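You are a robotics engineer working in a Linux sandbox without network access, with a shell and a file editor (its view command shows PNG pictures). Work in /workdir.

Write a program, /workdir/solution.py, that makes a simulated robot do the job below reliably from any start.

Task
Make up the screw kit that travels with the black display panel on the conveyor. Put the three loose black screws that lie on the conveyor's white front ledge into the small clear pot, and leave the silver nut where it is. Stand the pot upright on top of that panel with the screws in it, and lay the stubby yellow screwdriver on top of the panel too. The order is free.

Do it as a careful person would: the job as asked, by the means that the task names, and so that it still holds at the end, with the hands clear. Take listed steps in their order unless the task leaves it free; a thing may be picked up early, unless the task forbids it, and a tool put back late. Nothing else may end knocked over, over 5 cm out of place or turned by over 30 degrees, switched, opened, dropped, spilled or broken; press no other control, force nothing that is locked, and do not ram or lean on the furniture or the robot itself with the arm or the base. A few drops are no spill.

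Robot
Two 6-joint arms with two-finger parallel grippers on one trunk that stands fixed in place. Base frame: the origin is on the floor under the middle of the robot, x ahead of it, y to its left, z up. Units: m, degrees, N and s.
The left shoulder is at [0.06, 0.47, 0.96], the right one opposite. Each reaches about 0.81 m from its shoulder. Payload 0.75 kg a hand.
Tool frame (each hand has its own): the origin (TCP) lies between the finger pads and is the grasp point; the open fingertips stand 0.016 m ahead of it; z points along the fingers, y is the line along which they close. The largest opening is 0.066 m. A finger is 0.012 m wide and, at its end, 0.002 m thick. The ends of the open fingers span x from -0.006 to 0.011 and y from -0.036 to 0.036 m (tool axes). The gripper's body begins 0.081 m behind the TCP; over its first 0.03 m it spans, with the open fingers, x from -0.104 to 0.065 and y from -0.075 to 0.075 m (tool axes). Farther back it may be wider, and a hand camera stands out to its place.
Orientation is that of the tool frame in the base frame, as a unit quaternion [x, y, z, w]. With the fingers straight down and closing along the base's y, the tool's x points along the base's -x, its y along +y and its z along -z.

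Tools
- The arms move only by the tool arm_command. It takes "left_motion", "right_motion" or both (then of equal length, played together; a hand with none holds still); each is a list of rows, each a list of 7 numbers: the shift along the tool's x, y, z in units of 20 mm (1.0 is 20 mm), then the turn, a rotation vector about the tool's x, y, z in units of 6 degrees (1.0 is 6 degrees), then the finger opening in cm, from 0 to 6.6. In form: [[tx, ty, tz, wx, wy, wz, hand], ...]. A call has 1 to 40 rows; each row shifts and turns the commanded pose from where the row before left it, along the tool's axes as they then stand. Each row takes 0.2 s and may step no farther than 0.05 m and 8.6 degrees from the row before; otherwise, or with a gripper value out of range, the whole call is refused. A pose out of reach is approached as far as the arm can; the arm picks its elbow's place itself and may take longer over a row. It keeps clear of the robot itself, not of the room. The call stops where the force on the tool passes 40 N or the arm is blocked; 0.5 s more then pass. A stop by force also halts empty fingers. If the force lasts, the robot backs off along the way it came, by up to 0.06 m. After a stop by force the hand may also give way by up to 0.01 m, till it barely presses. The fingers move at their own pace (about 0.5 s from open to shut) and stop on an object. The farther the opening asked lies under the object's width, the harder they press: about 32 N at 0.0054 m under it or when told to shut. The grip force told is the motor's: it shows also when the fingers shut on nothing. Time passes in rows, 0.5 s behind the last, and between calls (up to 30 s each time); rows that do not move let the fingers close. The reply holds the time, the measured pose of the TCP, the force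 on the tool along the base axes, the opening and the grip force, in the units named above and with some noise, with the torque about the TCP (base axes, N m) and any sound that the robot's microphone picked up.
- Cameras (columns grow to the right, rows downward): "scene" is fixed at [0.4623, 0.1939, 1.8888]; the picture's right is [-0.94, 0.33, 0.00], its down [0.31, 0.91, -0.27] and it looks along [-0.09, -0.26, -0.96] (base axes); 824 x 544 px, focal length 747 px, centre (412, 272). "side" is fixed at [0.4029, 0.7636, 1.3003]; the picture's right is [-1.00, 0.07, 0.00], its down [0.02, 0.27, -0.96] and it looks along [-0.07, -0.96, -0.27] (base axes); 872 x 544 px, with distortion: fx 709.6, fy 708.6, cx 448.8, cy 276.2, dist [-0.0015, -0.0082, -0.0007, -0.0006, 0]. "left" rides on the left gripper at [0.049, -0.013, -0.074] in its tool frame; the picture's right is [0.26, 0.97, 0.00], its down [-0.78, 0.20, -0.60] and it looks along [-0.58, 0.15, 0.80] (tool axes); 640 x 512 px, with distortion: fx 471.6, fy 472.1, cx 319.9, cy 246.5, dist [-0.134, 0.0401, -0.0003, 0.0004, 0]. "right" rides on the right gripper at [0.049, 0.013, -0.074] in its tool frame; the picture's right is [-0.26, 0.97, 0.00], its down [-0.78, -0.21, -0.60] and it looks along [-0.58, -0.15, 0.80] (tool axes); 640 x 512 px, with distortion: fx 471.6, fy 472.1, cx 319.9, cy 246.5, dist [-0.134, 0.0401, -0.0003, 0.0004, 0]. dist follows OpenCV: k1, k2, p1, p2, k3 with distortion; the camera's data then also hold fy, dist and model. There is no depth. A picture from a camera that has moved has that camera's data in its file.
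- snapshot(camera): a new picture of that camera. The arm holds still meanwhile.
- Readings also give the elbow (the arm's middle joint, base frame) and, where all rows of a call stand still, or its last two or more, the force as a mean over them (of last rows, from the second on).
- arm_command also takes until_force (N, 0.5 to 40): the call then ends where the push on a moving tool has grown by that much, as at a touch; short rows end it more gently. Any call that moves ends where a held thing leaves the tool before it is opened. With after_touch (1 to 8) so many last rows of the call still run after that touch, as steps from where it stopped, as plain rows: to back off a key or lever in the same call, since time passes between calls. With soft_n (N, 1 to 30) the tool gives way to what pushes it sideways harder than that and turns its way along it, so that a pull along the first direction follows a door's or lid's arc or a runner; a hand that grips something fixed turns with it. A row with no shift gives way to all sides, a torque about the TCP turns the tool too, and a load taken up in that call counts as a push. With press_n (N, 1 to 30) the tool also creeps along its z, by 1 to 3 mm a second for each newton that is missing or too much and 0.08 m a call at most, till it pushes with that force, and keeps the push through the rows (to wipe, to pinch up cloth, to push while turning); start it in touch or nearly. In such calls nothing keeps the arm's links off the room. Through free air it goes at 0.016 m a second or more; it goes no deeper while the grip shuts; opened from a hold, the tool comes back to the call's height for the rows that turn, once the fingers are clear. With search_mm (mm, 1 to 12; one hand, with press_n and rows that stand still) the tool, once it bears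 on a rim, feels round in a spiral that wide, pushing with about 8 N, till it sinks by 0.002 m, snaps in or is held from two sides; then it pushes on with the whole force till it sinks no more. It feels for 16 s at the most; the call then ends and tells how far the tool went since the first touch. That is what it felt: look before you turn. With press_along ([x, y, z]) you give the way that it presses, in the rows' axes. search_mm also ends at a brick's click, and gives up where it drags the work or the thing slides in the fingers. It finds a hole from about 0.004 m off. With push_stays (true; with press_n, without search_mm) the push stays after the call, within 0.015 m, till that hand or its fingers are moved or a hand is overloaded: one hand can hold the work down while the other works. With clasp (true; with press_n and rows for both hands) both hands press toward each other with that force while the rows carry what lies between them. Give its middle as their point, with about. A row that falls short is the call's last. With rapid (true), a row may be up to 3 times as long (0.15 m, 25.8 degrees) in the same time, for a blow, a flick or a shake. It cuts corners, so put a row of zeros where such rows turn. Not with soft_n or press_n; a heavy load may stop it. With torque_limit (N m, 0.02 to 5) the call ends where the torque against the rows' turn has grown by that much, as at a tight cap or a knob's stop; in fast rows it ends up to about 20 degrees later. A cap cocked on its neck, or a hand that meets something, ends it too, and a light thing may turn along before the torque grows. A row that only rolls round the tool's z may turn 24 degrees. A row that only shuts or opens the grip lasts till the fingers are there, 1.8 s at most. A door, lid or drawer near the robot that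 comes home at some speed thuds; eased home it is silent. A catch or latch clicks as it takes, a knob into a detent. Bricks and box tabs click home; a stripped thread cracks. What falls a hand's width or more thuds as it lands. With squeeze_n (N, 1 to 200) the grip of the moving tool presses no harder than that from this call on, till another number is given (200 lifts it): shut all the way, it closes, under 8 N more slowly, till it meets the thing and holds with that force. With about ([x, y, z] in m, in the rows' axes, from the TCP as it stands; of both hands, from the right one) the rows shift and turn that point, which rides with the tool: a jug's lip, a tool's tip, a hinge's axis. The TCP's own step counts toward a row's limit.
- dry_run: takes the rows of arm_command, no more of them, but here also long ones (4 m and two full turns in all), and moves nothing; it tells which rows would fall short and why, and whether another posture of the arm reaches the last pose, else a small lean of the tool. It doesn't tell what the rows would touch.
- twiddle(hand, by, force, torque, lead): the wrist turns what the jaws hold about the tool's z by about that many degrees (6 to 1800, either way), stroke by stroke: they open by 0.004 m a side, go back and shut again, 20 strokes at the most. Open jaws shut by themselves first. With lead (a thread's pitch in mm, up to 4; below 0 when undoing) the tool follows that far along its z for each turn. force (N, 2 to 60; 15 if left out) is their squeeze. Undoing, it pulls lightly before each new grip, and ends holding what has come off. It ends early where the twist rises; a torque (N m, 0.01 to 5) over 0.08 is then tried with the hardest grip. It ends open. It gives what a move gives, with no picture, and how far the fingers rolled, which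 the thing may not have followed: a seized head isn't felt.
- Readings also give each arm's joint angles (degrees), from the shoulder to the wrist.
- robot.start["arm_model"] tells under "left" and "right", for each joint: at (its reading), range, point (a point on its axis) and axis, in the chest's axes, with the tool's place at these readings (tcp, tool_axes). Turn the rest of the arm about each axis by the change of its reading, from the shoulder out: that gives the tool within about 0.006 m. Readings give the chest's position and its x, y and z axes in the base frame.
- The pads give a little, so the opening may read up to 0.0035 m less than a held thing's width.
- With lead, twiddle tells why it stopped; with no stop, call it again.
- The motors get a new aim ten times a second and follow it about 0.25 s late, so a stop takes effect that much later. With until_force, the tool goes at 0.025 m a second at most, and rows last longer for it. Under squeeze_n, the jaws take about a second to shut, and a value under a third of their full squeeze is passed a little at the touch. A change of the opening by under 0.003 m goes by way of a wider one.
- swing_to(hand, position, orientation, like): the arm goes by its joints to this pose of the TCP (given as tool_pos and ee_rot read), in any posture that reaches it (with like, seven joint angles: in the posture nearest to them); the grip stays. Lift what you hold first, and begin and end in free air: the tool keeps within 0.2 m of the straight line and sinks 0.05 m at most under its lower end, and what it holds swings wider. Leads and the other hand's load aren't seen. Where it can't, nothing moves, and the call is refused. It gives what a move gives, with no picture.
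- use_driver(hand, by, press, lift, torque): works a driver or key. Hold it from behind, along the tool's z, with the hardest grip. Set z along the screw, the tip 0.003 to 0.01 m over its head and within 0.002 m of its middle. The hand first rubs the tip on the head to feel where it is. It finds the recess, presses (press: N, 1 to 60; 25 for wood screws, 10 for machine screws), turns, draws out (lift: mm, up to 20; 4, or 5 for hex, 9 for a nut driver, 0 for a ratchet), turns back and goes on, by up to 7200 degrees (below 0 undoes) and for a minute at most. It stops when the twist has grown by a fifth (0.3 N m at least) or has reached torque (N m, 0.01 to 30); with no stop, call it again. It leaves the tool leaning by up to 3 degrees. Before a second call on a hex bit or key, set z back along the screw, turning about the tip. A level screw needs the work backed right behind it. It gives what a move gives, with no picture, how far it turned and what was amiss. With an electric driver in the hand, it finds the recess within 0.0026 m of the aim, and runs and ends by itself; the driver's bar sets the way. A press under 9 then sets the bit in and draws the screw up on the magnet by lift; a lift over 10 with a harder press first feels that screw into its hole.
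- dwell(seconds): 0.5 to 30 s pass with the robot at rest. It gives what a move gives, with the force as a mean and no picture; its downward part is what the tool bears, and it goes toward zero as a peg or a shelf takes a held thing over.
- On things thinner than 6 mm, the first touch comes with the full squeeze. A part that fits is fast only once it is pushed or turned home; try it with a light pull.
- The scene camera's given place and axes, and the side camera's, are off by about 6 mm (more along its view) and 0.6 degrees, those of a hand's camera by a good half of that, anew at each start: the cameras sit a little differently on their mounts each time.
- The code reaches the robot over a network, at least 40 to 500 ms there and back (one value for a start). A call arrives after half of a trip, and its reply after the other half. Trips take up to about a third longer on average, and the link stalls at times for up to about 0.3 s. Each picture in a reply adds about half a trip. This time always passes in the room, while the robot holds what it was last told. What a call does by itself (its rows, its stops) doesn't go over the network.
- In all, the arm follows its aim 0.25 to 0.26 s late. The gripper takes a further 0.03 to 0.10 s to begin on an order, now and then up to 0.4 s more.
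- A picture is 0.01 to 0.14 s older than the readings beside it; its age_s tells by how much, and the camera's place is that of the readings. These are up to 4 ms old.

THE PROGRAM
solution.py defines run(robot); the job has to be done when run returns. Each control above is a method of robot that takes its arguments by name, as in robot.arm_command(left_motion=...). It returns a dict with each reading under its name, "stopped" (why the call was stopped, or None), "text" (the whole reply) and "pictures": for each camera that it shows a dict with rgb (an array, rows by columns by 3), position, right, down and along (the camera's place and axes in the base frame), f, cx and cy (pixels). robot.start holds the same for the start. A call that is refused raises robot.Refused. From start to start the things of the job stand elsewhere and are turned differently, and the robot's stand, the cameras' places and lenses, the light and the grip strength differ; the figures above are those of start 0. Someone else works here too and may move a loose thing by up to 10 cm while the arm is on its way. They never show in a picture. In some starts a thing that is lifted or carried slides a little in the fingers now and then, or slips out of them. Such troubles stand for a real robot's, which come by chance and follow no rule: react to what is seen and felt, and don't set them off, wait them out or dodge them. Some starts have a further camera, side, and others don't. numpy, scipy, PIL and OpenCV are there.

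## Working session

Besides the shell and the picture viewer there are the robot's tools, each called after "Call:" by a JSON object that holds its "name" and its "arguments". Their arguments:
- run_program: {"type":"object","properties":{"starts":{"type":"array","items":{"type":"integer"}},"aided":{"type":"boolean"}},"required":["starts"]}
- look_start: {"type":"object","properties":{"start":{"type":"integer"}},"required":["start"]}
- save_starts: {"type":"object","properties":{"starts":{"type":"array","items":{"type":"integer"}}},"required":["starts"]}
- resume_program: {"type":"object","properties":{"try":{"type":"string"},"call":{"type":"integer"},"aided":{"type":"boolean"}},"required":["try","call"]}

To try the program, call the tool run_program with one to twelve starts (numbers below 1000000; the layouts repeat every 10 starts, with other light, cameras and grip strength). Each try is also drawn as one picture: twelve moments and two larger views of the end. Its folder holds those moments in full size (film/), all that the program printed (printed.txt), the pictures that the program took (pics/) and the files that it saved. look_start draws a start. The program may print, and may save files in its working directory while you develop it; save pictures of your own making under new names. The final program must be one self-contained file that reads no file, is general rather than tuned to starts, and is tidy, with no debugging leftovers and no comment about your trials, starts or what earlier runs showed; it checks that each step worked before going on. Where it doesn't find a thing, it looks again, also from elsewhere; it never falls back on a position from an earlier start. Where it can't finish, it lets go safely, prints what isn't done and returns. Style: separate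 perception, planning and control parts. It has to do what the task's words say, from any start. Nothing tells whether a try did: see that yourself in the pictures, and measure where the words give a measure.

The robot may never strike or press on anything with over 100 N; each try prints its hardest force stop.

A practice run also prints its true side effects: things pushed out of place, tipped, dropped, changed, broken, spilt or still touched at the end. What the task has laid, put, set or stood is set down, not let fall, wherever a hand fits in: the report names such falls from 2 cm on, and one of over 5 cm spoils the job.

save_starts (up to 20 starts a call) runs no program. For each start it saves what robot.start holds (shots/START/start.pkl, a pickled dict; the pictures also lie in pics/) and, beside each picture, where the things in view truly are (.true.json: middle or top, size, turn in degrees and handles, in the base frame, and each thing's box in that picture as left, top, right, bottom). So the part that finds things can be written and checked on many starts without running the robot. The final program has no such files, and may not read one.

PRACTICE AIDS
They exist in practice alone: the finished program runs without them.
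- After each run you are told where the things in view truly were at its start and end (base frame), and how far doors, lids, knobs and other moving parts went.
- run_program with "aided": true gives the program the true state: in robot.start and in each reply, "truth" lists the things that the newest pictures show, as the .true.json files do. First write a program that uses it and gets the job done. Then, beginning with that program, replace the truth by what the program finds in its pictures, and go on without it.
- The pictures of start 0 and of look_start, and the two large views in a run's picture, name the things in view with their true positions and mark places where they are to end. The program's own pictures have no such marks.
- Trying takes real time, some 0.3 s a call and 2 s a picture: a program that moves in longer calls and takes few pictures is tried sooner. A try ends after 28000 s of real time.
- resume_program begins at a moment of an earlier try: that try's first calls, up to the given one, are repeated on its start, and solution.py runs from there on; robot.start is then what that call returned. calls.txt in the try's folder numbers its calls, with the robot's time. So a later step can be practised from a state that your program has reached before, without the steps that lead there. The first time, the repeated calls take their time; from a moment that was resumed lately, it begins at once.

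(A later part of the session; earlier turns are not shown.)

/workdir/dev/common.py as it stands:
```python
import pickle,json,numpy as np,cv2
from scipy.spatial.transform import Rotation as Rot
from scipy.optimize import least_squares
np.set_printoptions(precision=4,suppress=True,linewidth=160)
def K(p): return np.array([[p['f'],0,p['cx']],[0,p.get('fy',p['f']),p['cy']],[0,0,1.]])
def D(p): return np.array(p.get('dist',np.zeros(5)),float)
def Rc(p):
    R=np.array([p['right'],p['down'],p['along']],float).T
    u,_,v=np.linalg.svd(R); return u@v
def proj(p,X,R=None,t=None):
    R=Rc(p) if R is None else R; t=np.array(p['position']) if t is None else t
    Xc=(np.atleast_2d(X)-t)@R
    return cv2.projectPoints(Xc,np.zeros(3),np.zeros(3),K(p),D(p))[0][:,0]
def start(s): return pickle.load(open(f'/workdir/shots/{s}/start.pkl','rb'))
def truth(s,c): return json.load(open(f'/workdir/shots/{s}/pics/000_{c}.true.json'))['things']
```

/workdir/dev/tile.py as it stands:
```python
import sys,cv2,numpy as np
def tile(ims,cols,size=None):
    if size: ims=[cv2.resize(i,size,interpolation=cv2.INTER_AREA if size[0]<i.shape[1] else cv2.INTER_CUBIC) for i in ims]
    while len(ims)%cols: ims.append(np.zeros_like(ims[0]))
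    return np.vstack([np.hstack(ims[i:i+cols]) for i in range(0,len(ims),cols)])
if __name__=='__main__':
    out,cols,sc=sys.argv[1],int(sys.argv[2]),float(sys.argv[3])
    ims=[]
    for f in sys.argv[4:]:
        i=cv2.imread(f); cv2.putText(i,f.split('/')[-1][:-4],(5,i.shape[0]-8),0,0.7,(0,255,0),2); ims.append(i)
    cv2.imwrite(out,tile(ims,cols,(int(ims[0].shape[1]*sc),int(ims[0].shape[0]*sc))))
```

```bash
cd /workdir; cut -c1-230 runs/003_start5/out.txt | sed 's/M=.*q=/q=/; s/pics.*//' | head -34; cd runs/003_start3/pics;  python3 ../../../dev/tile.py /workdir/pics/a.png 6 0.5 $(ls *left.png *right.png | sort | tail -n +3)
```

```text
go             t=3.3 pos=[ 0.2625 -0.5509  1.1475] err=[ 2.5 -0.9 -2.5] rerr=[ 0.6  0.5 -0.4] F=[11.0, -3.2, 10.5] q=[-22.1, -23.8, 0.0, 96.6, 0.3, 107.8, -111.6] stop=None 
go             t=6.5 pos=[0.2562 0.5993 1.1475] err=[-3.8 -0.7 -2.5] rerr=[-1.   0.2  0.2] F=[-7.3, -5.7, -8.5] q=[-34.0, -20.6, 0.0, 94.1, 0.7, 107.3, -123.6] stop=None 
high           t=10.0 pos=[ 0.3407 -0.0816  1.0789] err=[-2.3 -3.6 -4.1] rerr=[-0.9  0.1 -0.7] F=[-9.1, -14.8, -7.4] q=[57.3, 13.2, 0.0, 70.8, -7.8, 80.3, -121.9] stop=None 
mid            t=11.5 pos=[ 0.3709 -0.0799  1.0016] err=[-2.1 -1.9 -1.4] rerr=[-0.5 -0.2 -0. ] F=[-11.7, -16.3, -6.4] q=[55.6, 23.8, 0.0, 68.9, -10.4, 80.9, -123.4] stop=None 
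low            t=12.6 pos=[ 0.3721 -0.0785  0.9666] err=[-0.9 -0.5  3.6] rerr=[-0.1 -0.4  0.2] F=[1.4, 1.9, 6.7] q=[55.5, 24.6, 0.0, 74.3, -10.7, 74.4, -122.5] stop=None 
y+             t=13.5 pos=[ 0.3729 -0.0628  0.961 ] err=[-0.1 -4.8 -2. ] rerr=[-0.6 -0.2  0.1] F=[-11.2, -17.7, -3.5] q=[56.5, 28.1, 0.0, 69.7, -10.7, 76.2, -121.7] stop=None 
y-             t=14.4 pos=[ 0.3731 -0.0775  0.9439] err=[  0.1   0.5 -19.1] rerr=[-2.2  1.  -0.1] F=[13.2, 19.2, 0.5] q=[55.5, 27.4, 0.0, 73.9, -10.7, 74.4, -122.1] stop=None 
x-             t=15.3 pos=[ 0.3549 -0.0791  0.9458] err=[  1.9  -1.1 -17.2] rerr=[-2.2  1.   0. ] F=[12.9, 18.7, 1.5] q=[57.2, 25.0, 0.0, 77.5, -10.9, 73.5, -120.3] stop=None 
lowest         t=16.4 pos=[ 0.3719 -0.0799  0.9391] err=[-1.1 -1.9  1.1] rerr=[-0.6 -0.1 -0.2] F=[-6.3, -9.3, 1.3] q=[55.4, 25.8, 0.0, 77.6, -11.0, 70.5, -121.4] stop=None 
up             t=17.7 pos=[ 0.3733 -0.0805  0.9838] err=[  0.3  -2.5 -19.2] rerr=[-2.4  0.7 -0.3] F=[-1.6, -1.3, -7.0] q=[55.4, 25.8, 0.0, 68.9, -10.7, 81.0, -123.5] stop=None 
pot            t=19.0 pos=[0.3639 0.0009 1.0107] err=[ 0.9 -5.1 -4.3] rerr=[-1.5 -0.1  0. ] F=[-9.8, -17.4, -4.9] q=[58.7, 26.1, 0.0, 65.3, -4.6, 66.5, -120.6] stop=None 
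pot            t=20.1 pos=[0.3647 0.0061 0.9724] err=[1.7 0.1 2.4] rerr=[-0.3 -0.4  0. ] F=[2.5, 2.3, 6.5] q=[58.7, 27.3, 0.0, 71.1, -4.6, 58.6, -119.8] stop=None 
potlean        t=22.0 pos=[0.3653 0.0064 0.9821] err=[  2.3   0.4 -22.9] rerr=[-2.3  0.9 -0.6] F=[11.3, 21.5, 1.8] q=[62.2, 26.3, 0.0, 72.1, -16.4, 58.0, -146.8] stop=None 
up             t=23.5 pos=[ 0.3631 -0.0389  1.085 ] err=[  0.1   5.1 -25. ] rerr=[-2.5  0.7 -0. ] F=[0.7, 0.3, -8.4] q=[59.7, 17.0, 0.0, 66.9, -13.6, 71.6, -154.2] stop=None 
go             t=27.9 pos=[ 0.2579 -0.5494  1.1477] err=[-2.1  0.6 -2.3] rerr=[ 0.1 -0.2  0.2] F=[-7.7, 4.6, -11.6] q=[-22.0, -25.1, 0.0, 97.6, 0.1, 107.4, -112.1] stop=None 
high           t=31.3 pos=[0.3212 0.1386 1.0823] err=[-1.8  6.6 -0.7] rerr=[0.  0.3 0.7] F=[-7.5, 11.9, -7.2] q=[54.8, 1.0, 0.0, 86.4, -6.5, 76.0, -123.9] stop=None 
mid            t=32.6 pos=[0.3488 0.1345 1.0069] err=[-4.2  2.5  3.9] rerr=[ 0.  -0.  -0.2] F=[-9.3, 10.5, -2.5] q=[53.6, 11.7, 0.0, 85.8, -10.0, 75.4, -124.7] stop=None 
low            t=33.7 pos=[0.3528 0.1312 0.9713] err=[-0.2 -0.8  8.3] rerr=[-0.5 -0.5 -0. ] F=[0.7, -2.6, 5.1] q=[53.5, 13.5, 0.0, 90.3, -10.4, 68.6, -123.5] stop=None 
y+             t=34.6 pos=[0.3534 0.1509 0.9541] err=[ 0.4 -1.1 -8.9] rerr=[1.  0.6 0.1] F=[10.9, -14.2, 0.5] q=[51.8, 12.8, 0.0, 94.5, -10.4, 66.8, -124.6] stop=None 
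y-             t=35.5 pos=[0.3522 0.1348 0.9648] err=[-0.8  2.8  1.8] rerr=[-0.2 -0.1  0.1] F=[-9.7, 14.0, -4.1] q=[53.3, 13.5, 0.0, 91.5, -10.4, 67.9, -123.3] stop=None 
x-             t=36.5 pos=[0.334  0.1319 0.9536] err=[ 1.  -0.1 -9.4] rerr=[1.1 0.7 0.2] F=[11.1, -15.2, 1.3] q=[55.5, 13.6, 0.0, 93.5, -10.8, 67.8, -120.8] stop=None 
lowest         t=37.6 pos=[0.3515 0.1321 0.943 ] err=[-1.5  0.1  5. ] rerr=[-0.1 -0.2  0.1] F=[-4.4, 4.7, 3.0] q=[53.6, 15.0, 0.0, 93.7, -10.8, 64.2, -122.2] stop=None 
up             t=38.9 pos=[0.3525 0.1321 0.9882] err=[ -0.5   0.1 -14.8] rerr=[1.7 0.7 0.3] F=[-0.1, -0.2, -8.8] q=[53.6, 14.3, 0.0, 85.6, -10.3, 74.9, -124.2] stop=None 
pot            t=40.6 pos=[0.362  0.011  1.0141] err=[-1.   5.  -0.9] rerr=[ 0.8 -0.1  0.3] F=[-9.8, 16.3, -4.4] q=[58.0, 23.2, 0.0, 69.4, -4.1, 64.8, -120.9] stop=None 
pot            t=41.7 pos=[0.3642 0.0061 0.9761] err=[1.2 0.1 6.1] rerr=[-0.  -0.3  0.3] F=[1.9, -2.7, 6.3] q=[58.0, 24.6, 0.0, 74.8, -4.1, 57.2, -120.3] stop=None 
potlean        t=43.6 pos=[0.3646 0.0045 0.989 ] err=[  1.6  -1.5 -16. ] rerr=[1.4 1.  0.6] F=[11.1, -20.8, 2.4] q=[61.4, 23.5, 0.0, 75.4, -15.7, 56.5, -147.3] stop=None 
up             t=45.1 pos=[0.3654 0.0526 1.0919] err=[  2.4  -3.4 -18.1] rerr=[1.9 1.  0.1] F=[-0.2, -1.4, -8.3] q=[58.3, 14.4, 0.0, 69.4, -12.4, 70.8, -155.5] stop=None 
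panel          t=46.9 pos=[0.4624 0.1543 1.0971] err=[-39.6 -44.7 -12.9] rerr=[1.  1.3 0.3] F=[-4.7, 3.5, -8.4] q=[38.9, 11.6, 0.0, 72.4, -2.3, 67.8, -175.6] stop=None 
panel          t=48.0 pos=[0.4708 0.154  1.0721] err=[-41.2 -45.    2.1] rerr=[ 0.  -0.1  0.6] F=[3.9, -3.1, 6.7] q=[38.4, 11.6, 0.0, 77.8, -2.4, 60.7, -175.5] stop=None 
drv            t=49.9 pos=[0.3263 0.2232 1.0921] err=[-35.7 -47.8  -7.9] rerr=[0.4 0.2 0.3] F=[12.2, -11.4, 5.6] q=[47.7, -4.4, 0.0, 89.8, -9.0, 86.9, -132.2] stop=None 
drv            t=51.4 pos=[0.3227 0.2271 0.9894] err=[-39.3 -43.9   3.4] rerr=[-0.6 -0.6  0.3] F=[0.3, -0.8, 6.6] q=[47.8, -4.3, 0.0, 109.7, -9.8, 66.1, -128.6] stop=None 
drv            t=53.1 pos=[0.3221 0.2259 1.1075] err=[-39.9 -45.1  -8.5] rerr=[0.8 0.4 0.3] F=[-3.2, 1.8, -8.1] q=[48.1, -4.8, 0.0, 87.3, -9.2, 90.2, -132.3] stop=None 
go             t=56.5 pos=[0.3236 0.2252 1.109 ] err=[-38.4 -45.8  -7. ] rerr=[1.  0.8 0.3] F=[11.4, -10.4, 8.1] q=[42.7, -7.9, 0.0, 90.6, 0.3, 84.4, -47.1] stop=None 
```

View /workdir/pics/a.png

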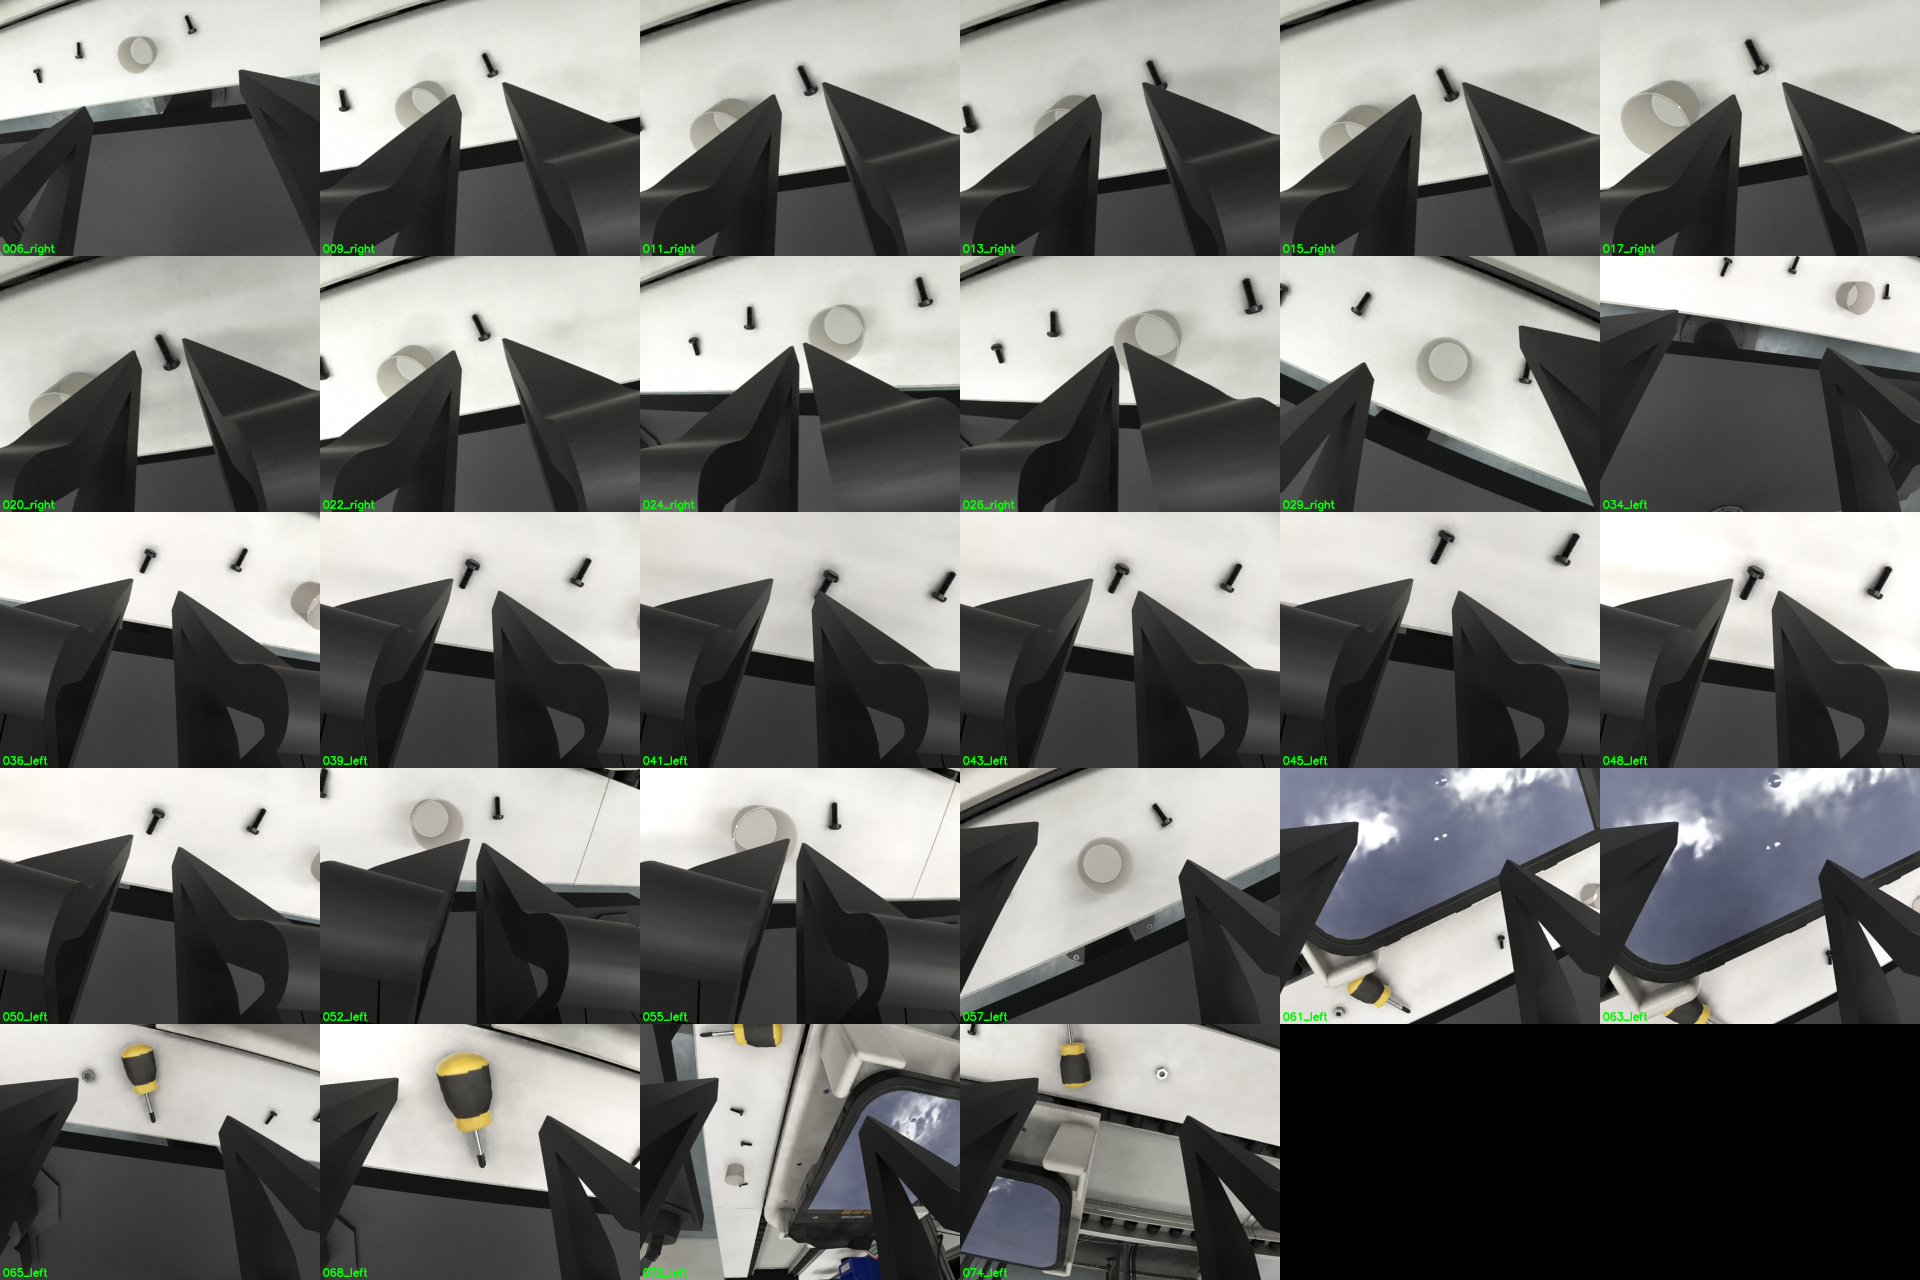

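```bash
cd /workdir/dev; cat > a3.py <<'E'
from common import *
import sys
def model(m,chest):
    idx=[0,1,3,4,5,6]
    P=np.array(m['point'])[idx]+chest; A=np.array(m['axis'])[idx]; A/=np.linalg.norm(A,axis=1)[:,None]; q0=np.radians(np.array(m['at'])[idx])
    R0=Rot.from_matrix(np.array(m['tool_axes']).T); t0=np.array(m['tcp'])+chest
    def fk(q):
        R,t=R0,t0
        for j in range(5,-1,-1):
            r=Rot.from_rotvec(A[j]*(q[j]-q0[j])); R=r*R; t=r.apply(t-P[j])+P[j]
        return t,R
    def ik(p,R,q):
        def f(q):
            t,r=fk(q); return np.r_[t-p,0.2*(r*R.inv()).as_rotvec()]
        return least_squares(f,q).x
    return fk,ik
if __name__=='__main__':
  for s in (3,5,8):
    st=start(s); L=pickle.load(open(f'../runs/003_start{s}/log.pkl','rb'))
    prev={}
    for tag,h,cp,cq,r in L:
        if 'time_s' not in r: continue
        if tag=='panel':
            if s==5: print(r['text'].split('\n')[-3:])
            break
        fk,ik=model(st['arm_model'][h],np.array(st['chest position']))
        q=np.radians(np.array(r[h+'_joint angles'])[[0,1,3,4,5,6]])
        t,R=fk(q)
        qr=ik(np.array(r[h+'_tool_pos']),Rot.from_quat(r[h+'_ee_rot']),q); qc=ik(cp,Rot.from_quat(cq),q)
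        d=np.degrees(qr-prev.get(h,qr)); prev[h]=qr
        if s!=8 and (h=='right' or s==3): print(s,h[0],f'{tag:8s}','fkerr',round(np.linalg.norm(t-r[h+'_tool_pos'])*1000,1),'q2',r[h+'_joint angles'][1],'moved',d.round(1).tolist(),'cmd-read',np.degrees(qc-qr).round(2).tolist())
E
python3 a3.py
cat > a4.py <<'E'
from common import *
import itertools
def corners(t):
    s=np.array(t['size']); yaw=t['yaw']
    if t['name']=='black screw': s=np.array([.02,.01,.01]); yaw=0
    return np.array(t['centre'])+Rot.from_euler('z',yaw,degrees=True).apply(np.array(list(itertools.product([-.5,.5],repeat=3)))*s)
def fit(p,T,tcp):
    T=[t for t in T if 'box' in t and t['name'] in('black screw','steel nut','small pot') and t['box'][0]>0 and t['box'][1]>0 and t['box'][2]<639 and t['box'][3]<511]
    return T
if __name__=='__main__':
  s=3; L=pickle.load(open(f'../runs/003_start{s}/log.pkl','rb'))
  ims=[]
  for tag,h,cp,cq,r in L:
    if h in r.get('pictures',{}) and tag in('pot','drv'):
        im=r['pictures'][h]['rgb'][:,:,::-1].copy()
        tr=r['truth']; tr=tr['things'] if isinstance(tr,dict) else tr
        print([(t['name'],t.get('box')) for t in tr if 'roller' not in t['name']]); break
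E
python3 a4.py; ls ../runs/003_start3/pics | head -20 | tr '\n' ' '
```

```text
3 r go       fkerr 0.2 q2 -25.1 moved [0.0, 0.0, 0.0, 0.0, 0.0, 0.0] cmd-read [1.17, 0.59, -1.15, -1.08, -0.13, 0.68]
3 l go       fkerr 0.5 q2 -20.7 moved [0.0, 0.0, 0.0, 0.0, 0.0, 0.0] cmd-read [1.01, 0.34, -1.11, -0.93, -0.22, 0.9]
3 r high     fkerr 0.4 q2 -1.0 moved [82.4, 24.1, -9.6, -9.1, -31.3, -6.5] cmd-read [-0.02, 0.65, -0.23, 0.06, -0.49, -0.77]
3 r mid      fkerr 0.5 q2 9.4 moved [-2.0, 10.5, 0.0, -2.3, -1.5, -1.2] cmd-read [-0.37, 0.63, 0.63, -0.06, -0.45, -0.55]
3 r low      fkerr 0.3 q2 11.0 moved [-0.2, 1.5, 5.6, -0.4, -7.0, 1.0] cmd-read [-0.21, 0.75, 0.58, -0.11, -0.47, -0.13]
3 r y+       fkerr 0.6 q2 14.2 moved [1.3, 3.3, -3.8, -0.0, 1.3, 1.3] cmd-read [-0.07, 0.51, -0.06, -0.13, -0.14, -0.21]
3 r y-       fkerr 0.5 q2 13.2 moved [-1.0, -1.1, 3.4, -0.1, -1.2, -0.7] cmd-read [-0.5, -1.53, 0.99, 0.03, -0.52, -0.74]
3 r x-       fkerr 0.6 q2 11.3 moved [1.8, -2.0, 2.8, -0.2, -0.5, 1.9] cmd-read [0.1, -1.44, 0.86, -0.13, -0.27, 0.0]
3 r lowest   fkerr 0.5 q2 12.7 moved [-2.2, 1.4, 0.6, -0.1, -4.1, -1.3] cmd-read [-0.16, 0.5, 0.54, -0.09, -0.18, -0.36]
3 r up       fkerr 0.6 q2 11.2 moved [-0.0, -1.6, -7.1, 0.7, 10.6, -2.1] cmd-read [-0.13, -1.07, -0.79, 0.09, 0.57, -0.6]
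3 r pot      fkerr 0.5 q2 7.6 moved [2.8, -3.5, 3.6, 5.5, -16.8, 2.0] cmd-read [0.08, -0.88, 0.05, 0.31, -0.45, 0.07]
3 r pot      fkerr 0.5 q2 7.6 moved [0.1, -0.0, 6.1, -0.3, -8.0, 0.8] cmd-read [-0.03, 1.23, 0.06, 0.08, -0.55, 0.13]
3 r potlean  fkerr 0.6 q2 6.6 moved [4.4, -1.0, -0.4, -13.7, 1.3, -23.6] cmd-read [-0.0, -1.03, -0.1, 0.33, -0.13, -0.78]
3 r up       fkerr 0.5 q2 -4.0 moved [-3.2, -10.6, -6.8, 4.9, 15.6, -10.1] cmd-read [-0.44, -0.66, -1.17, 0.41, 0.63, -0.71]
3 r go       fkerr 0.3 q2 -24.6 moved [-83.9, -20.7, 5.2, 15.1, 41.4, 38.2] cmd-read [0.81, 0.11, -0.61, -0.9, 0.23, 1.03]
3 l high     fkerr 0.5 q2 5.1 moved [99.4, 25.7, -13.5, -10.4, -28.2, 10.5] cmd-read [0.15, 0.7, -0.62, -0.13, -0.41, -0.38]
3 l mid      fkerr 0.7 q2 15.2 moved [-2.7, 10.1, -0.4, -1.3, -0.8, -2.1] cmd-read [-0.08, 0.62, 0.22, -0.16, -0.16, -0.08]
3 l low      fkerr 0.6 q2 16.5 moved [-0.1, 1.3, 5.9, -0.3, -7.3, 1.0] cmd-read [0.03, 0.75, 0.07, -0.19, 0.17, 0.37]
3 l y+       fkerr 0.6 q2 15.3 moved [-1.2, -1.1, 4.8, 0.0, -1.7, -0.5] cmd-read [-0.02, -1.42, 0.15, -0.22, 0.1, -0.08]
3 l y-       fkerr 0.5 q2 16.3 moved [0.8, 0.9, -3.6, -0.1, 1.4, 0.5] cmd-read [0.47, 0.95, -1.07, -0.08, 0.42, 0.33]
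3 l x-       fkerr 0.5 q2 16.4 moved [2.4, 0.2, 1.1, -0.2, 0.2, 2.5] cmd-read [0.42, -0.9, 0.28, -0.12, -0.1, 0.4]
3 l lowest   fkerr 0.2 q2 17.9 moved [-2.0, 1.5, 0.1, 0.1, -3.2, -1.4] cmd-read [-0.0, 0.61, 0.66, -0.24, -0.82, 0.16]
3 l up       fkerr 0.5 q2 17.3 moved [0.0, -0.7, -7.7, 0.4, 10.4, -2.1] cmd-read [-0.03, -1.43, -0.34, 0.08, -0.02, -0.09]
3 l pot      fkerr 0.6 q2 33.6 moved [5.5, 16.4, -29.3, 3.4, -5.2, 4.4] cmd-read [-0.08, 0.78, -0.79, 0.22, -0.53, 0.05]
3 l pot      fkerr 0.7 q2 33.6 moved [0.0, -0.0, 7.3, -0.2, -8.0, 1.1] cmd-read [-0.1, 0.75, 0.64, -0.04, -1.12, 0.2]
3 l potlean  fkerr 0.6 q2 33.6 moved [3.3, -0.0, -1.2, -11.4, 1.4, -28.8] cmd-read [-0.01, -1.24, 0.55, 0.11, -0.62, -0.41]
3 l up       fkerr 0.9 q2 24.9 moved [-1.7, -8.7, -4.3, 2.2, 12.4, -6.9] cmd-read [-0.26, -1.92, 0.04, 0.18, -0.16, -0.08]
5 r go       fkerr 0.4 q2 -23.8 moved [0.0, 0.0, 0.0, 0.0, 0.0, 0.0] cmd-read [0.36, -0.77, 0.08, -0.44, -0.0, -0.18]
5 r high     fkerr 0.7 q2 13.2 moved [79.5, 37.0, -25.8, -8.3, -27.5, -10.2] cmd-read [-0.28, 0.34, -1.15, 0.69, -0.15, -0.92]
5 r mid      fkerr 0.6 q2 23.8 moved [-1.8, 10.5, -2.0, -2.5, 0.6, -1.6] cmd-read [-0.25, 0.38, -0.9, 0.44, 0.18, -0.35]
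5 r low      fkerr 0.6 q2 24.6 moved [-0.0, 0.8, 5.4, -0.2, -6.6, 0.9] cmd-read [-0.21, 0.41, -0.02, 0.41, -0.28, -0.01]
5 r y+       fkerr 0.4 q2 28.1 moved [1.0, 3.4, -4.5, -0.1, 1.8, 0.9] cmd-read [0.12, 0.55, -1.32, 0.47, 0.39, 0.04]
5 r y-       fkerr 0.6 q2 27.4 moved [-1.0, -0.5, 4.1, 0.1, -1.7, -0.5] cmd-read [-0.2, -2.47, 0.43, 0.46, -0.37, -0.34]
5 r x-       fkerr 0.4 q2 25.0 moved [1.7, -2.4, 3.6, -0.2, -0.8, 1.8] cmd-read [0.12, -2.32, 0.47, 0.34, -0.5, 0.14]
5 r lowest   fkerr 1.0 q2 25.8 moved [-1.8, 0.8, 0.2, 0.0, -3.1, -1.0] cmd-read [-0.14, 0.18, -0.08, 0.39, -0.58, -0.3]
5 r up       fkerr 0.4 q2 25.8 moved [-0.0, -0.0, -8.7, 0.1, 10.5, -2.0] cmd-read [-0.11, -1.68, -0.91, 0.79, 0.12, -0.44]
5 r pot      fkerr 0.8 q2 26.1 moved [3.2, 0.4, -3.6, 6.2, -14.4, 2.7] cmd-read [0.07, -0.03, -0.5, 0.85, -0.7, 0.12]
5 r pot      fkerr 0.8 q2 27.3 moved [0.1, 1.0, 5.9, 0.1, -8.1, 0.8] cmd-read [-0.02, -0.2, 0.8, 0.49, -0.72, -0.03]
5 r potlean  fkerr 0.5 q2 26.3 moved [3.4, -0.9, 0.9, -11.8, -0.4, -27.0] cmd-read [0.0, -2.55, 0.35, 0.56, -0.45, -0.62]
5 r up       fkerr 0.6 q2 17.0 moved [-2.5, -9.5, -4.9, 2.8, 13.2, -7.4] cmd-read [-0.63, -2.09, -1.12, 1.05, 0.55, -0.75]
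5 r go       fkerr 0.4 q2 -25.1 moved [-81.7, -42.0, 30.5, 13.7, 36.0, 42.1] cmd-read [0.21, 0.64, -0.94, -0.17, 0.5, 0.32]
["left joints allow a turn about the tool's z of: [0.0, -350.0]", 'chest position: [0.0, -0.0002, 0.9601]', 'chest axes: [[1.0, 0.0, 0.0], [0.0, 1.0, 0.0], [0.0, 0.0, 1.0]]']
[('black screw', None), ('small pot', None), ('black screw', None), ('black screw', None), ('display panel', None), ('stubby screwdriver', None), ('front panel screw', None), ('fixture pallet', None), ('rear panel screw', None)]
000_left.json 000_left.png 000_right.json 000_right.png 000_scene.json 000_scene.png 000_side.json 000_side.png 004_scene.json 004_scene.png 006_right.json 006_right.png 009_right.json 009_right.png 011_right.json 011_right.png 013_right.json 013_right.png 015_right.json 015_right.png 
```

```bash
cd /workdir/dev; cat > a5.py <<'E'
from common import *
from tile import tile
ims=[]
M={'left':[],'right':[]}
for s in (3,5,8):
    L=pickle.load(open(f'../runs/003_start{s}/log.pkl','rb')); last=None
    for tag,h,cp,cq,r in L:
        if 'time_s' in r: last=r; ltag=tag; continue
        if h not in r['pictures']: continue
        p=r['pictures'][h]; Rt=Rot.from_quat(last[h+'_ee_rot']).as_matrix()
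        M[h].append(np.r_[Rt.T@(p['position']-last[h+'_tool_pos']),(Rt.T@Rc(p)).T.ravel()])
        if ltag=='potlean' and s<8:
            for sg in (-1,1):
                u=proj(p,np.array(last[h+'_tool_pos'])+Rt@[0.0075,sg*0.034,0.016])[0].astype(int)
                c=p['rgb'][u[1]-40:u[1]+60,u[0]-50:u[0]+50,::-1]
                c=cv2.resize((255*(c/255)**.6).astype(np.uint8),None,fx=3,fy=3,interpolation=cv2.INTER_CUBIC); cv2.circle(c,(150,120),3,(0,0,255)); ims.append(c)
for h in M: print(h,np.median(M[h],0).round(5).tolist(),np.std(M[h],0)[:3])
cv2.imwrite('../pics/a.png',tile(ims,4))
E
python3 a5.py
```

```text
left [0.04905, -0.01307, -0.07382, 0.25519, 0.96689, -1e-05, -0.77584, 0.20502, -0.59675, -0.57705, 0.15234, 0.80243] [0.0005 0.0005 0.0005]
right [0.04786, 0.01276, -0.07438, -0.25608, 0.96665, 0.00091, -0.77579, -0.2049, -0.59657, -0.57663, -0.15302, 0.80256] [0.0003 0.0006 0.0004]
```

View /workdir/pics/a.png

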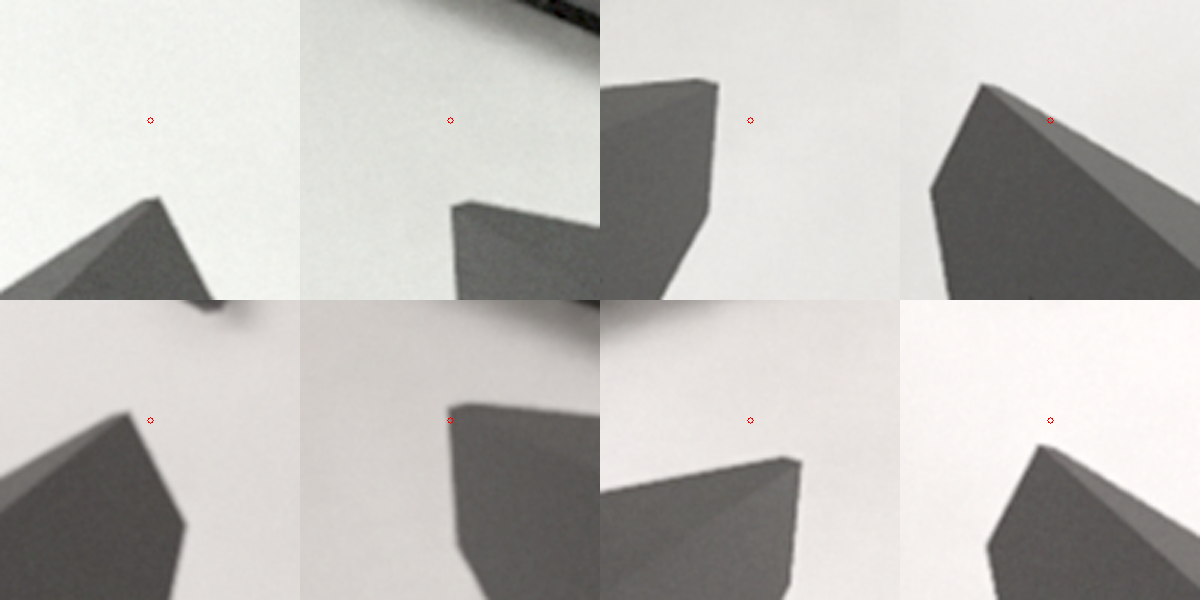

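```bash
cd /workdir/dev; mkdir -p src; cat > src/00_head.py <<'E'
"""Make up the screw kit: three screws into the pot, pot and screwdriver onto the panel.

The fixed camera maps the conveyor. Every grasp and every release is then steered by the
hand's own camera, which is calibrated on the fingertips, because the motors' readings
are too coarse for a screw. Lengths are in metres and angles in radians.
"""
from dataclasses import dataclass, field, replace

import cv2
import numpy as np
from scipy import ndimage
from scipy.optimize import least_squares
from scipy.spatial.transform import Rotation

DEG = np.pi / 180
UP = np.array([0.0, 0.0, 1.0])

# Nominal sizes of the furniture and of the things; heights are confirmed by touch.
LEDGE_Z, LEDGE_WIDTH = 0.900, 0.130
PANEL_Z, PANEL_HUMP_Z, PANEL_LENGTH, PANEL_WIDTH = 1.023, 1.050, 0.452, 0.206
SCREEN_LENGTH, SCREEN_WIDTH, FRAME_WIDTH = 0.232, 0.182, 0.012
POT_HEIGHT, POT_RIM_RADIUS, POT_FOOT_RADIUS = 0.030, 0.0187, 0.0160
SCREW_COUNT, SCREW_LENGTH, SCREW_AXIS_HEIGHT = 3, 0.020, 0.0035
HANDLE_RADIUS, HANDLE_HALF_LENGTH, DRIVER_TIP_REACH = 0.0165, 0.023, 0.072

# The gripper in its tool frame. A finger section is (z, least x, greatest x, thickness).
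FULL_GAP = 0.066
FINGERTIP = np.array([0.0025, 0.0, 0.016])
FINGER_SECTIONS = np.array([[0.016, -0.0025, 0.0075, 0.002], [-0.004, -0.010, 0.015, 0.008],
                            [-0.024, -0.0175, 0.0225, 0.017], [-0.045, -0.026, 0.031, 0.021],
                            [-0.060, -0.026, 0.031, 0.022]])


def turn(vector):
    """The rotation matrix of a rotation vector (or of many)."""
    return Rotation.from_rotvec(vector).as_matrix()


def rotation_vector(matrix):
    return Rotation.from_matrix(matrix).as_rotvec()


def heading(angle):
    """The level unit vector at that angle from the base's x."""
    return np.stack([np.cos(angle), np.sin(angle), np.zeros_like(angle)], axis=-1)


def bearing(vector):
    return np.arctan2(vector[..., 1], vector[..., 0])


def wrapped(angle, period=2 * np.pi):
    return (angle + period / 2) % period - period / 2


def apart(a, b):
    """The distance of two points as seen from above."""
    return np.linalg.norm((a - b)[..., :2], axis=-1)


def at_height(point, z):
    return np.array([point[0], point[1], z])


def finger_corners(gap, side):
    """Corner points of one finger (side is 1 or -1) in the tool frame."""
    return np.array([[x, side * (gap / 2 + y), z] for z, x0, x1, thickness in FINGER_SECTIONS
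                     for x in (x0, x1) for y in (0.0, thickness)])


E
cat > src/10_perception.py <<'E'
# ======================================================================== perception

@dataclass
class Thing:
    """A loose thing: a point on it, and the way its tip points."""
    point: np.ndarray
    angle: float = 0.0
    score: float = 1.0


class View:
    """A picture together with its camera; `blind` marks pixels that the fingers cover."""

    def __init__(self, picture, origin=None, axes=None):
        self.rgb = np.asarray(picture["rgb"], np.float32)
        self.origin = np.asarray(picture["position"], float) if origin is None else origin
        self.axes = camera_axes(picture) if axes is None else axes
        self.focal = np.array([picture["f"], picture.get("fy", picture["f"])])
        self.centre = np.array([picture["cx"], picture["cy"]])
        self.distortion = np.asarray(picture.get("dist", np.zeros(5)), float)
        self.blind = np.zeros(self.rgb.shape[:2], np.uint8)

    def project(self, points):
        local = (points - self.origin) @ self.axes
        depth = np.maximum(local[..., 2], 1e-3)
        x, y = local[..., 0] / depth, local[..., 1] / depth
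        k1, k2, p1, p2, k3 = self.distortion
        r2 = np.minimum(x * x + y * y, 1.5)
        radial = 1 + r2 * (k1 + r2 * (k2 + r2 * k3))
        bent = np.stack([x * radial + 2 * p1 * x * y + p2 * (r2 + 2 * x * x),
                         y * radial + 2 * p2 * x * y + p1 * (r2 + 2 * y * y)], axis=-1)
        return np.clip(bent * self.focal + self.centre, -3000, 3000).astype(np.float32)

    def hide(self, corners):
        """Mark the convex body with these corners as blocking the sight."""
        outline = cv2.convexHull(self.project(corners).round().astype(np.int32))
        cv2.fillConvexPoly(self.blind, outline, 1)
        cv2.polylines(self.blind, [outline], True, 1, 5)

    def sample(self, points, image=None):
        """The picture's values at a 2-d array of points, and which of them are in sight."""
        pixels = self.project(points)
        values = cv2.remap(self.rgb if image is None else image, pixels, None, cv2.INTER_LINEAR,
                           borderMode=cv2.BORDER_REPLICATE)
        hidden = cv2.remap(self.blind, pixels, None, cv2.INTER_NEAREST, borderValue=1)
        return values, hidden == 0

    def pixel_size(self, point):
        return np.linalg.norm(point - self.origin) / self.focal[0]


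def camera_axes(picture):
    axes = np.column_stack([picture["right"], picture["down"], picture["along"]])
    return Rotation.from_matrix(axes).as_matrix()


def level_grid(centre, half_x, half_y, step, angle=0.0):
    """Points of a level plane; rows run along the heading `angle`, columns across it."""
    a = np.arange(-round(half_x / step), round(half_x / step) + 1) * step
    b = np.arange(-round(half_y / step), round(half_y / step) + 1) * step
    return (centre + a[:, None, None] * heading(angle)
            + b[None, :, None] * heading(angle + np.pi / 2))


def blobs(mask, least_pixels):
    """The connected parts of a mask, each as (window, mask within the window)."""
    labels, _ = ndimage.label(mask, np.ones((3, 3)))
    for number, box in enumerate(ndimage.find_objects(labels), 1):
        if np.count_nonzero(labels[box] == number) >= least_pixels:
            pad = max(part.stop - part.start for part in box) // 2 + 3
            window = tuple(slice(max(part.start - pad, 0), part.stop + pad) for part in box)
            yield window, labels[window] == number


def long_axis(points):
    return np.linalg.svd(points - points.mean(0), full_matrices=False)[2][0]


def find_fingertips(view, gap):
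    """The inner front corners of both fingertips, in a view given in the tool frame."""
    corners = []
    for side in (1, -1):
        expected = np.array([FINGER_SECTIONS[0, 2], side * gap / 2, FINGERTIP[2]])
        grid = level_grid(expected, 0.014, 0.014, 0.0001)
        grey = view.sample(grid)[0].mean(2)
        black, white = np.percentile(grey, [2, 85])
        parts = [grid[window][part] for window, part in blobs(grey < (black + white) / 2, 1000)]
        if not parts or black > 0.5 * white:
            return None
        outward = np.array([-1.0, side, 0.0])
        finger = max(parts, key=lambda points: (points @ outward).max())
        corners.append(finger[np.argmin(finger @ outward)])
    span = corners[0] - corners[1]
    if abs(span[1] / gap - 1) > 0.13 or abs(span[0] / gap) > 0.035:
        return None
    return np.array(corners)


def find_screws(view, around, half_x, half_y):
    """Black screws on a bright ground; the point is the middle of the screw's length."""
    step = np.clip(view.pixel_size(around) / 2, 0.00025, 0.0006)
    grid = level_grid(around, half_x, half_y, step)
    colour, in_sight = view.sample(grid)
    grey = colour.mean(2)
    span = np.ones((int(0.022 / step),) * 2, np.uint8)
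    ground = cv2.morphologyEx(cv2.blur(grey, (7, 7)), cv2.MORPH_CLOSE, span)
    shade = grey / np.maximum(ground, 1)
    bright = 0.55 * np.percentile(ground, 90)
    screws = []
    for window, part in blobs((shade < 0.5) & in_sight, 45e-6 / step ** 2):
        distance = ndimage.distance_transform_edt(~part) * step
        ring = (distance > 0.002) & (distance < 0.004) & in_sight[window]
        if not in_sight[window][distance < 1.5 * step].all() or not ring.any():
            continue
        points = grid[window][part]
        axis = long_axis(points)
        along, across = (points - points.mean(0)) @ axis, points @ np.cross(UP, axis)
        length, area = np.ptp(along), len(points) * step ** 2
        blackness = 1 - np.percentile(shade[window][part], 40)
        if (0.012 < length < 0.028 and 0.005 < np.ptp(across) < 0.014 and area < 220e-6
                and blackness > 0.62 and np.percentile(grey[window][ring], 25) > bright):
            middle = (along.max() + along.min()) / 2
            head_first = across[along < middle].std() > across[along > middle].std()
            screws.append(Thing(points.mean(0) + middle * axis,
                                bearing(axis if head_first else -axis), (length, area, blackness)))
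    return screws


def pot_outline(view, rims, normals):
    """Where the outline of a pot with each rim centre lies, along each outward normal."""
    drop = view.origin[2] - rims[:, 2:]
    shrink = drop / (drop + POT_HEIGHT)
    feet = rims + (1 - shrink) * (view.origin - rims) * [1, 1, 0]
    rim = rims[:, None] + POT_RIM_RADIUS * normals
    foot = feet[:, None] + POT_FOOT_RADIUS * shrink[:, None] * normals
    return np.where(((rim - foot) * normals).sum(2, keepdims=True) > 0, rim, foot)


def find_pot(view, around, half_x, half_y, on_white=True):
    """The upright pot, by the faint step in brightness round its outline.

    The point is the centre of its rim, and `around` lies at the rim's height.
    """
    grey = cv2.GaussianBlur(view.rgb.mean(2), (0, 0), 0.8)
    normals = heading(np.linspace(0, 2 * np.pi, 48, endpoint=False))
    values, in_sight = view.sample(level_grid(around, half_x + 0.03, half_y + 0.03, 0.003), grey)
    if not in_sight.any():
        return None
    dark = 0.4 * np.percentile(values[in_sight], 90) if on_white else 0

    def scores(rims, reach):
        outline = pot_outline(view, rims, normals)
        outer, outer_seen = view.sample(outline + reach * normals, grey)
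        inner, inner_seen = view.sample(outline - reach * normals, grey)
        step = np.log((outer + 5) / (inner + 5))
        step = np.clip((step if on_white else np.abs(step)) / 0.10, -1, 1)
        seen = outer_seen & inner_seen
        return (step * seen * (inner > dark)).sum(1) / np.maximum(seen.sum(1), 0.45 * len(normals))

    reach = max(0.002, 1.5 * view.pixel_size(around))
    rims = level_grid(around, half_x, half_y, 0.002).reshape(-1, 3)
    coarse = np.concatenate([scores(part, reach) for part in np.array_split(rims, 8)])
    best = None
    for _ in range(4):
        seed = rims[np.argmax(coarse)]
        coarse[apart(rims, seed) < 0.003] = -1
        near = level_grid(seed, 0.003, 0.003, 0.00025).reshape(-1, 3)
        fine = scores(near, max(0.0005, 1.5 * view.pixel_size(seed)))
        if best is None or fine.max() > best.score:
            best = Thing(near[fine > fine.max() - 0.03].mean(0), score=fine.max())
    return best if best.score > 0.5 else None


def yellowness(colour):
    red, green, blue = np.moveaxis(colour, -1, 0)
    return (blue < 0.62 * green) & (green > 0.68 * red) & (green < 1.1 * red) & (red > 70)


def find_driver(view, around, half_x, half_y):
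    """The screwdriver, by the two yellow ends of its handle and the dark grip between them.

    The point is the middle of the handle, and `around` lies at the height of its axis.
    """
    step = 0.0006
    grid = level_grid(around, half_x, half_y, step)
    colour, in_sight = view.sample(grid)
    yellow = yellowness(cv2.blur(colour, (3, 3))) & in_sight
    patches = [grid[window][part] for window, part in blobs(yellow, 12e-6 / step ** 2)]
    patches = sorted(patches, key=len, reverse=True)[:8]
    best = None
    for index, first in enumerate(patches):
        for second in patches[index + 1:]:
            if not 0.028 < apart(first.mean(0), second.mean(0)) < 0.056:
                continue
            found = handle_between(view, first, second)
            if found and (best is None or found.score > best.score):
                best = found
    return best


def handle_between(view, first, second):
    """The handle whose ends are these two yellow patches, if a dark grip joins them."""
    axis = heading(bearing(second.mean(0) - first.mean(0)))
    side = np.cross(UP, axis)
    widths = [np.ptp(patch @ side) for patch in (first, second)]
    if widths[0] < widths[1]:
        axis = -axis
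    middle = (first.mean(0) + second.mean(0)) / 2
    grip, in_sight = view.sample(level_grid(middle, 0.005, 0.008, 0.001, bearing(axis)))
    ends = view.sample(np.vstack([first, second])[None, ::5])[0]
    if (not in_sight.all() or np.median(grip.max(2)) > 0.6 * np.median(ends.max(2))
            or min(widths) < 0.012 or not 0.022 < max(widths) < 0.044):
        return None
    return Thing(middle, bearing(axis), len(first) + len(second))


E
cat > build.sh <<'E'
cd /workdir/dev; cat src/*.py > sol.py
E
sh build.sh; cat > a6.py <<'E'
from common import *
from sol import *
import time
C=[]
for s in range(20):
    d=start(s)
    T={}
    for c in d['pictures']:
        for t in truth(s,c): T.setdefault(t['name'],{})[tuple(t['centre'])]=t
    v=View(d['pictures']['scene']); lx=list(T['display panel'])[0][0]-0.197
    t0=time.time()
    S=find_screws(v,np.array([lx,0.05,0.9035]),0.075,0.45); P=find_pot(v,np.array([lx,0.05,0.93]),0.06,0.45); Dr=find_driver(v,np.array([lx,0.05,0.916]),0.09,0.45)
    def e(t,name,key=None):
        c=min(T[name].values(),key=lambda c:apart(np.array(c['centre']),t.point)); return ((t.point-(c['handles'][0] if key else c['centre']))[:2]*1000).round(0).astype(int).tolist()
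    print(s,[(e(t,'black screw'),round(t.angle/DEG),round(t.score[0]*1e3),round(t.score[1]*1e6),round(float(t.score[2]),2)) for t in S],'POT',P and (e(P,'small pot'),round(float(P.score),2)),'DRV',Dr and (e(Dr,'stubby screwdriver',1),round(wrapped(Dr.angle-list(T['stubby screwdriver'].values())[0]['yaw']*DEG)/DEG)))
    for h in('left','right'):
        p=d['pictures'][h]; Rt=Rot.from_quat(d[h+'_ee_rot']).as_matrix()
        c=find_fingertips(View(p,Rt.T@(p['position']-d[h+'_tool_pos']),Rt.T@Rc(p)),0.066)
        if c is not None: C.append(np.r_[c.mean(0)[:2],(c[0]-c[1])[:2]]*1000)
print(time.time()-t0); C=np.array(C); print(len(C),np.median(C,0),C.mean(0),C.std(0))
E
python3 a6.py
```

```text
0 [([-34, 99], -150, 14, 63, 0.79), ([-2, -12], 166, 18, 80, 0.77), ([-3, -13], 16, 19, 78, 0.75), ([-3, -13], -10, 18, 75, 0.72)] POT ([-2, -12], 1.0) DRV ([-8, -15], 0)
1 [([-4, 5], 164, 19, 86, 0.76), ([-8, 4], 15, 19, 85, 0.77), ([-6, 4], -12, 19, 77, 0.72), ([42, 137], 11, 16, 70, 0.78)] POT ([-6, 4], 1.0) DRV ([-1, 6], -3)
2 [([-27, 97], -144, 14, 77, 0.92), ([6, -14], 169, 19, 99, 0.91), ([5, -13], -14, 20, 93, 0.89), ([5, -12], 12, 19, 87, 0.83)] POT ([6, -13], 1.0) DRV ([1, -19], 2)
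3 [([-24, 168], -155, 15, 69, 0.83), ([2, 11], 166, 19, 94, 0.83), ([-2, 11], 15, 20, 88, 0.8), ([-1, 11], -12, 19, 85, 0.79)] POT ([-1, 11], 1.0) DRV ([-4, 8], -1)
4 [([-27, 98], 145, 15, 73, 0.83), ([1, -3], 15, 19, 90, 0.85), ([1, -3], -12, 19, 86, 0.84)] POT ([2, -1], 1.0) DRV None
5 [([6, 3], 169, 18, 68, 0.7), ([4, 3], 13, 18, 74, 0.72), ([4, 3], -13, 18, 74, 0.74)] POT ([3, 2], 1.0) DRV None
6 [([-36, 94], 135, 14, 58, 0.81), ([-5, -2], 166, 19, 91, 0.82), ([-6, -2], 15, 20, 88, 0.79), ([-7, -2], -10, 19, 82, 0.79)] POT ([-6, -2], 1.0) DRV ([-10, 2], -2)
7 [([-2, -4], 167, 19, 84, 0.8), ([-4, -3], 14, 19, 76, 0.77), ([-3, -4], -12, 18, 76, 0.76)] POT ([-1, -2], 1.0) DRV ([1, -2], -3)
8 [([3, -12], 171, 18, 89, 0.77), ([1, -11], 12, 18, 80, 0.77), ([1, -11], -15, 19, 79, 0.78)] POT ([2, -12], 1.0) DRV ([7, -9], -5)
9 [([-49, 66], -127, 13, 63, 0.8), ([-3, -3], 165, 19, 85, 0.77), ([-7, -4], 16, 20, 85, 0.76), ([-5, -4], -11, 19, 77, 0.73)] POT ([-6, -3], 1.0) DRV ([-6, -9], 0)
10 [([-42, 123], -151, 13, 60, 0.78), ([-10, 12], 166, 18, 76, 0.74), ([-13, 13], 15, 19, 76, 0.73), ([-12, 12], -10, 18, 68, 0.69)] POT ([-11, 13], 1.0) DRV ([-16, 8], -1)
11 [([9, 0], 169, 19, 87, 0.77), ([5, 1], 12, 19, 72, 0.72), ([6, 0], -14, 19, 73, 0.73)] POT ([7, -1], 1.0) DRV ([13, 1], -6)
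12 [([-22, 111], -147, 15, 85, 0.85), ([11, -1], 170, 19, 93, 0.83), ([10, -1], -12, 19, 81, 0.83), ([11, 0], 12, 19, 85, 0.82)] POT ([12, -2], 1.0) DRV ([6, -3], 1)
13 [([-19, 143], -156, 13, 61, 0.78), ([11, -12], 166, 19, 79, 0.75), ([10, -12], -11, 19, 73, 0.71), ([11, -12], 15, 19, 80, 0.75)] POT ([11, -12], 1.0) DRV ([2, -16], 0)
14 [([-2, 1], 168, 19, 80, 0.8), ([-3, 0], -12, 19, 76, 0.75), ([-2, 0], 13, 19, 77, 0.77)] POT ([-2, 0], 1.0) DRV ([-7, 4], 1)
15 [([-60, 110], -142, 12, 59, 0.91), ([-8, 0], 169, 20, 101, 0.86), ([-9, 0], -12, 21, 98, 0.86), ([-8, 0], 11, 20, 90, 0.84)] POT ([-7, 0], 1.0) DRV ([-15, -3], 2)
16 [([-32, 89], 136, 14, 66, 0.84), ([-2, -7], 167, 19, 93, 0.84), ([-3, -6], -12, 19, 85, 0.84), ([-2, -5], 14, 19, 84, 0.83)] POT ([-1, -4], 1.0) DRV ([-7, -3], -1)
17 [([8, -2], 168, 18, 75, 0.76), ([7, -2], -13, 18, 76, 0.76), ([8, -1], 15, 18, 76, 0.73)] POT ([7, 0], 1.0) DRV None
18 [([0, 14], 13, 19, 77, 0.87), ([0, 14], -12, 19, 83, 0.87), ([26, 133], -151, 15, 72, 0.84)] POT ([1, 16], 1.0) DRV ([4, 16], -1)
19 [([-42, 67], -126, 16, 78, 0.9), ([4, -4], 168, 19, 91, 0.86), ([2, -5], 11, 19, 89, 0.83), ([2, -4], -12, 19, 80, 0.82)] POT ([-13, 220], 0.63) DRV ([0, -6], 1)
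0.4971158504486084
3 [10.95 -0.3   0.3  66.6 ] [ 8.95    0.7167  0.2333 66.4333] [3.5216 2.222  0.17   2.1669]
```

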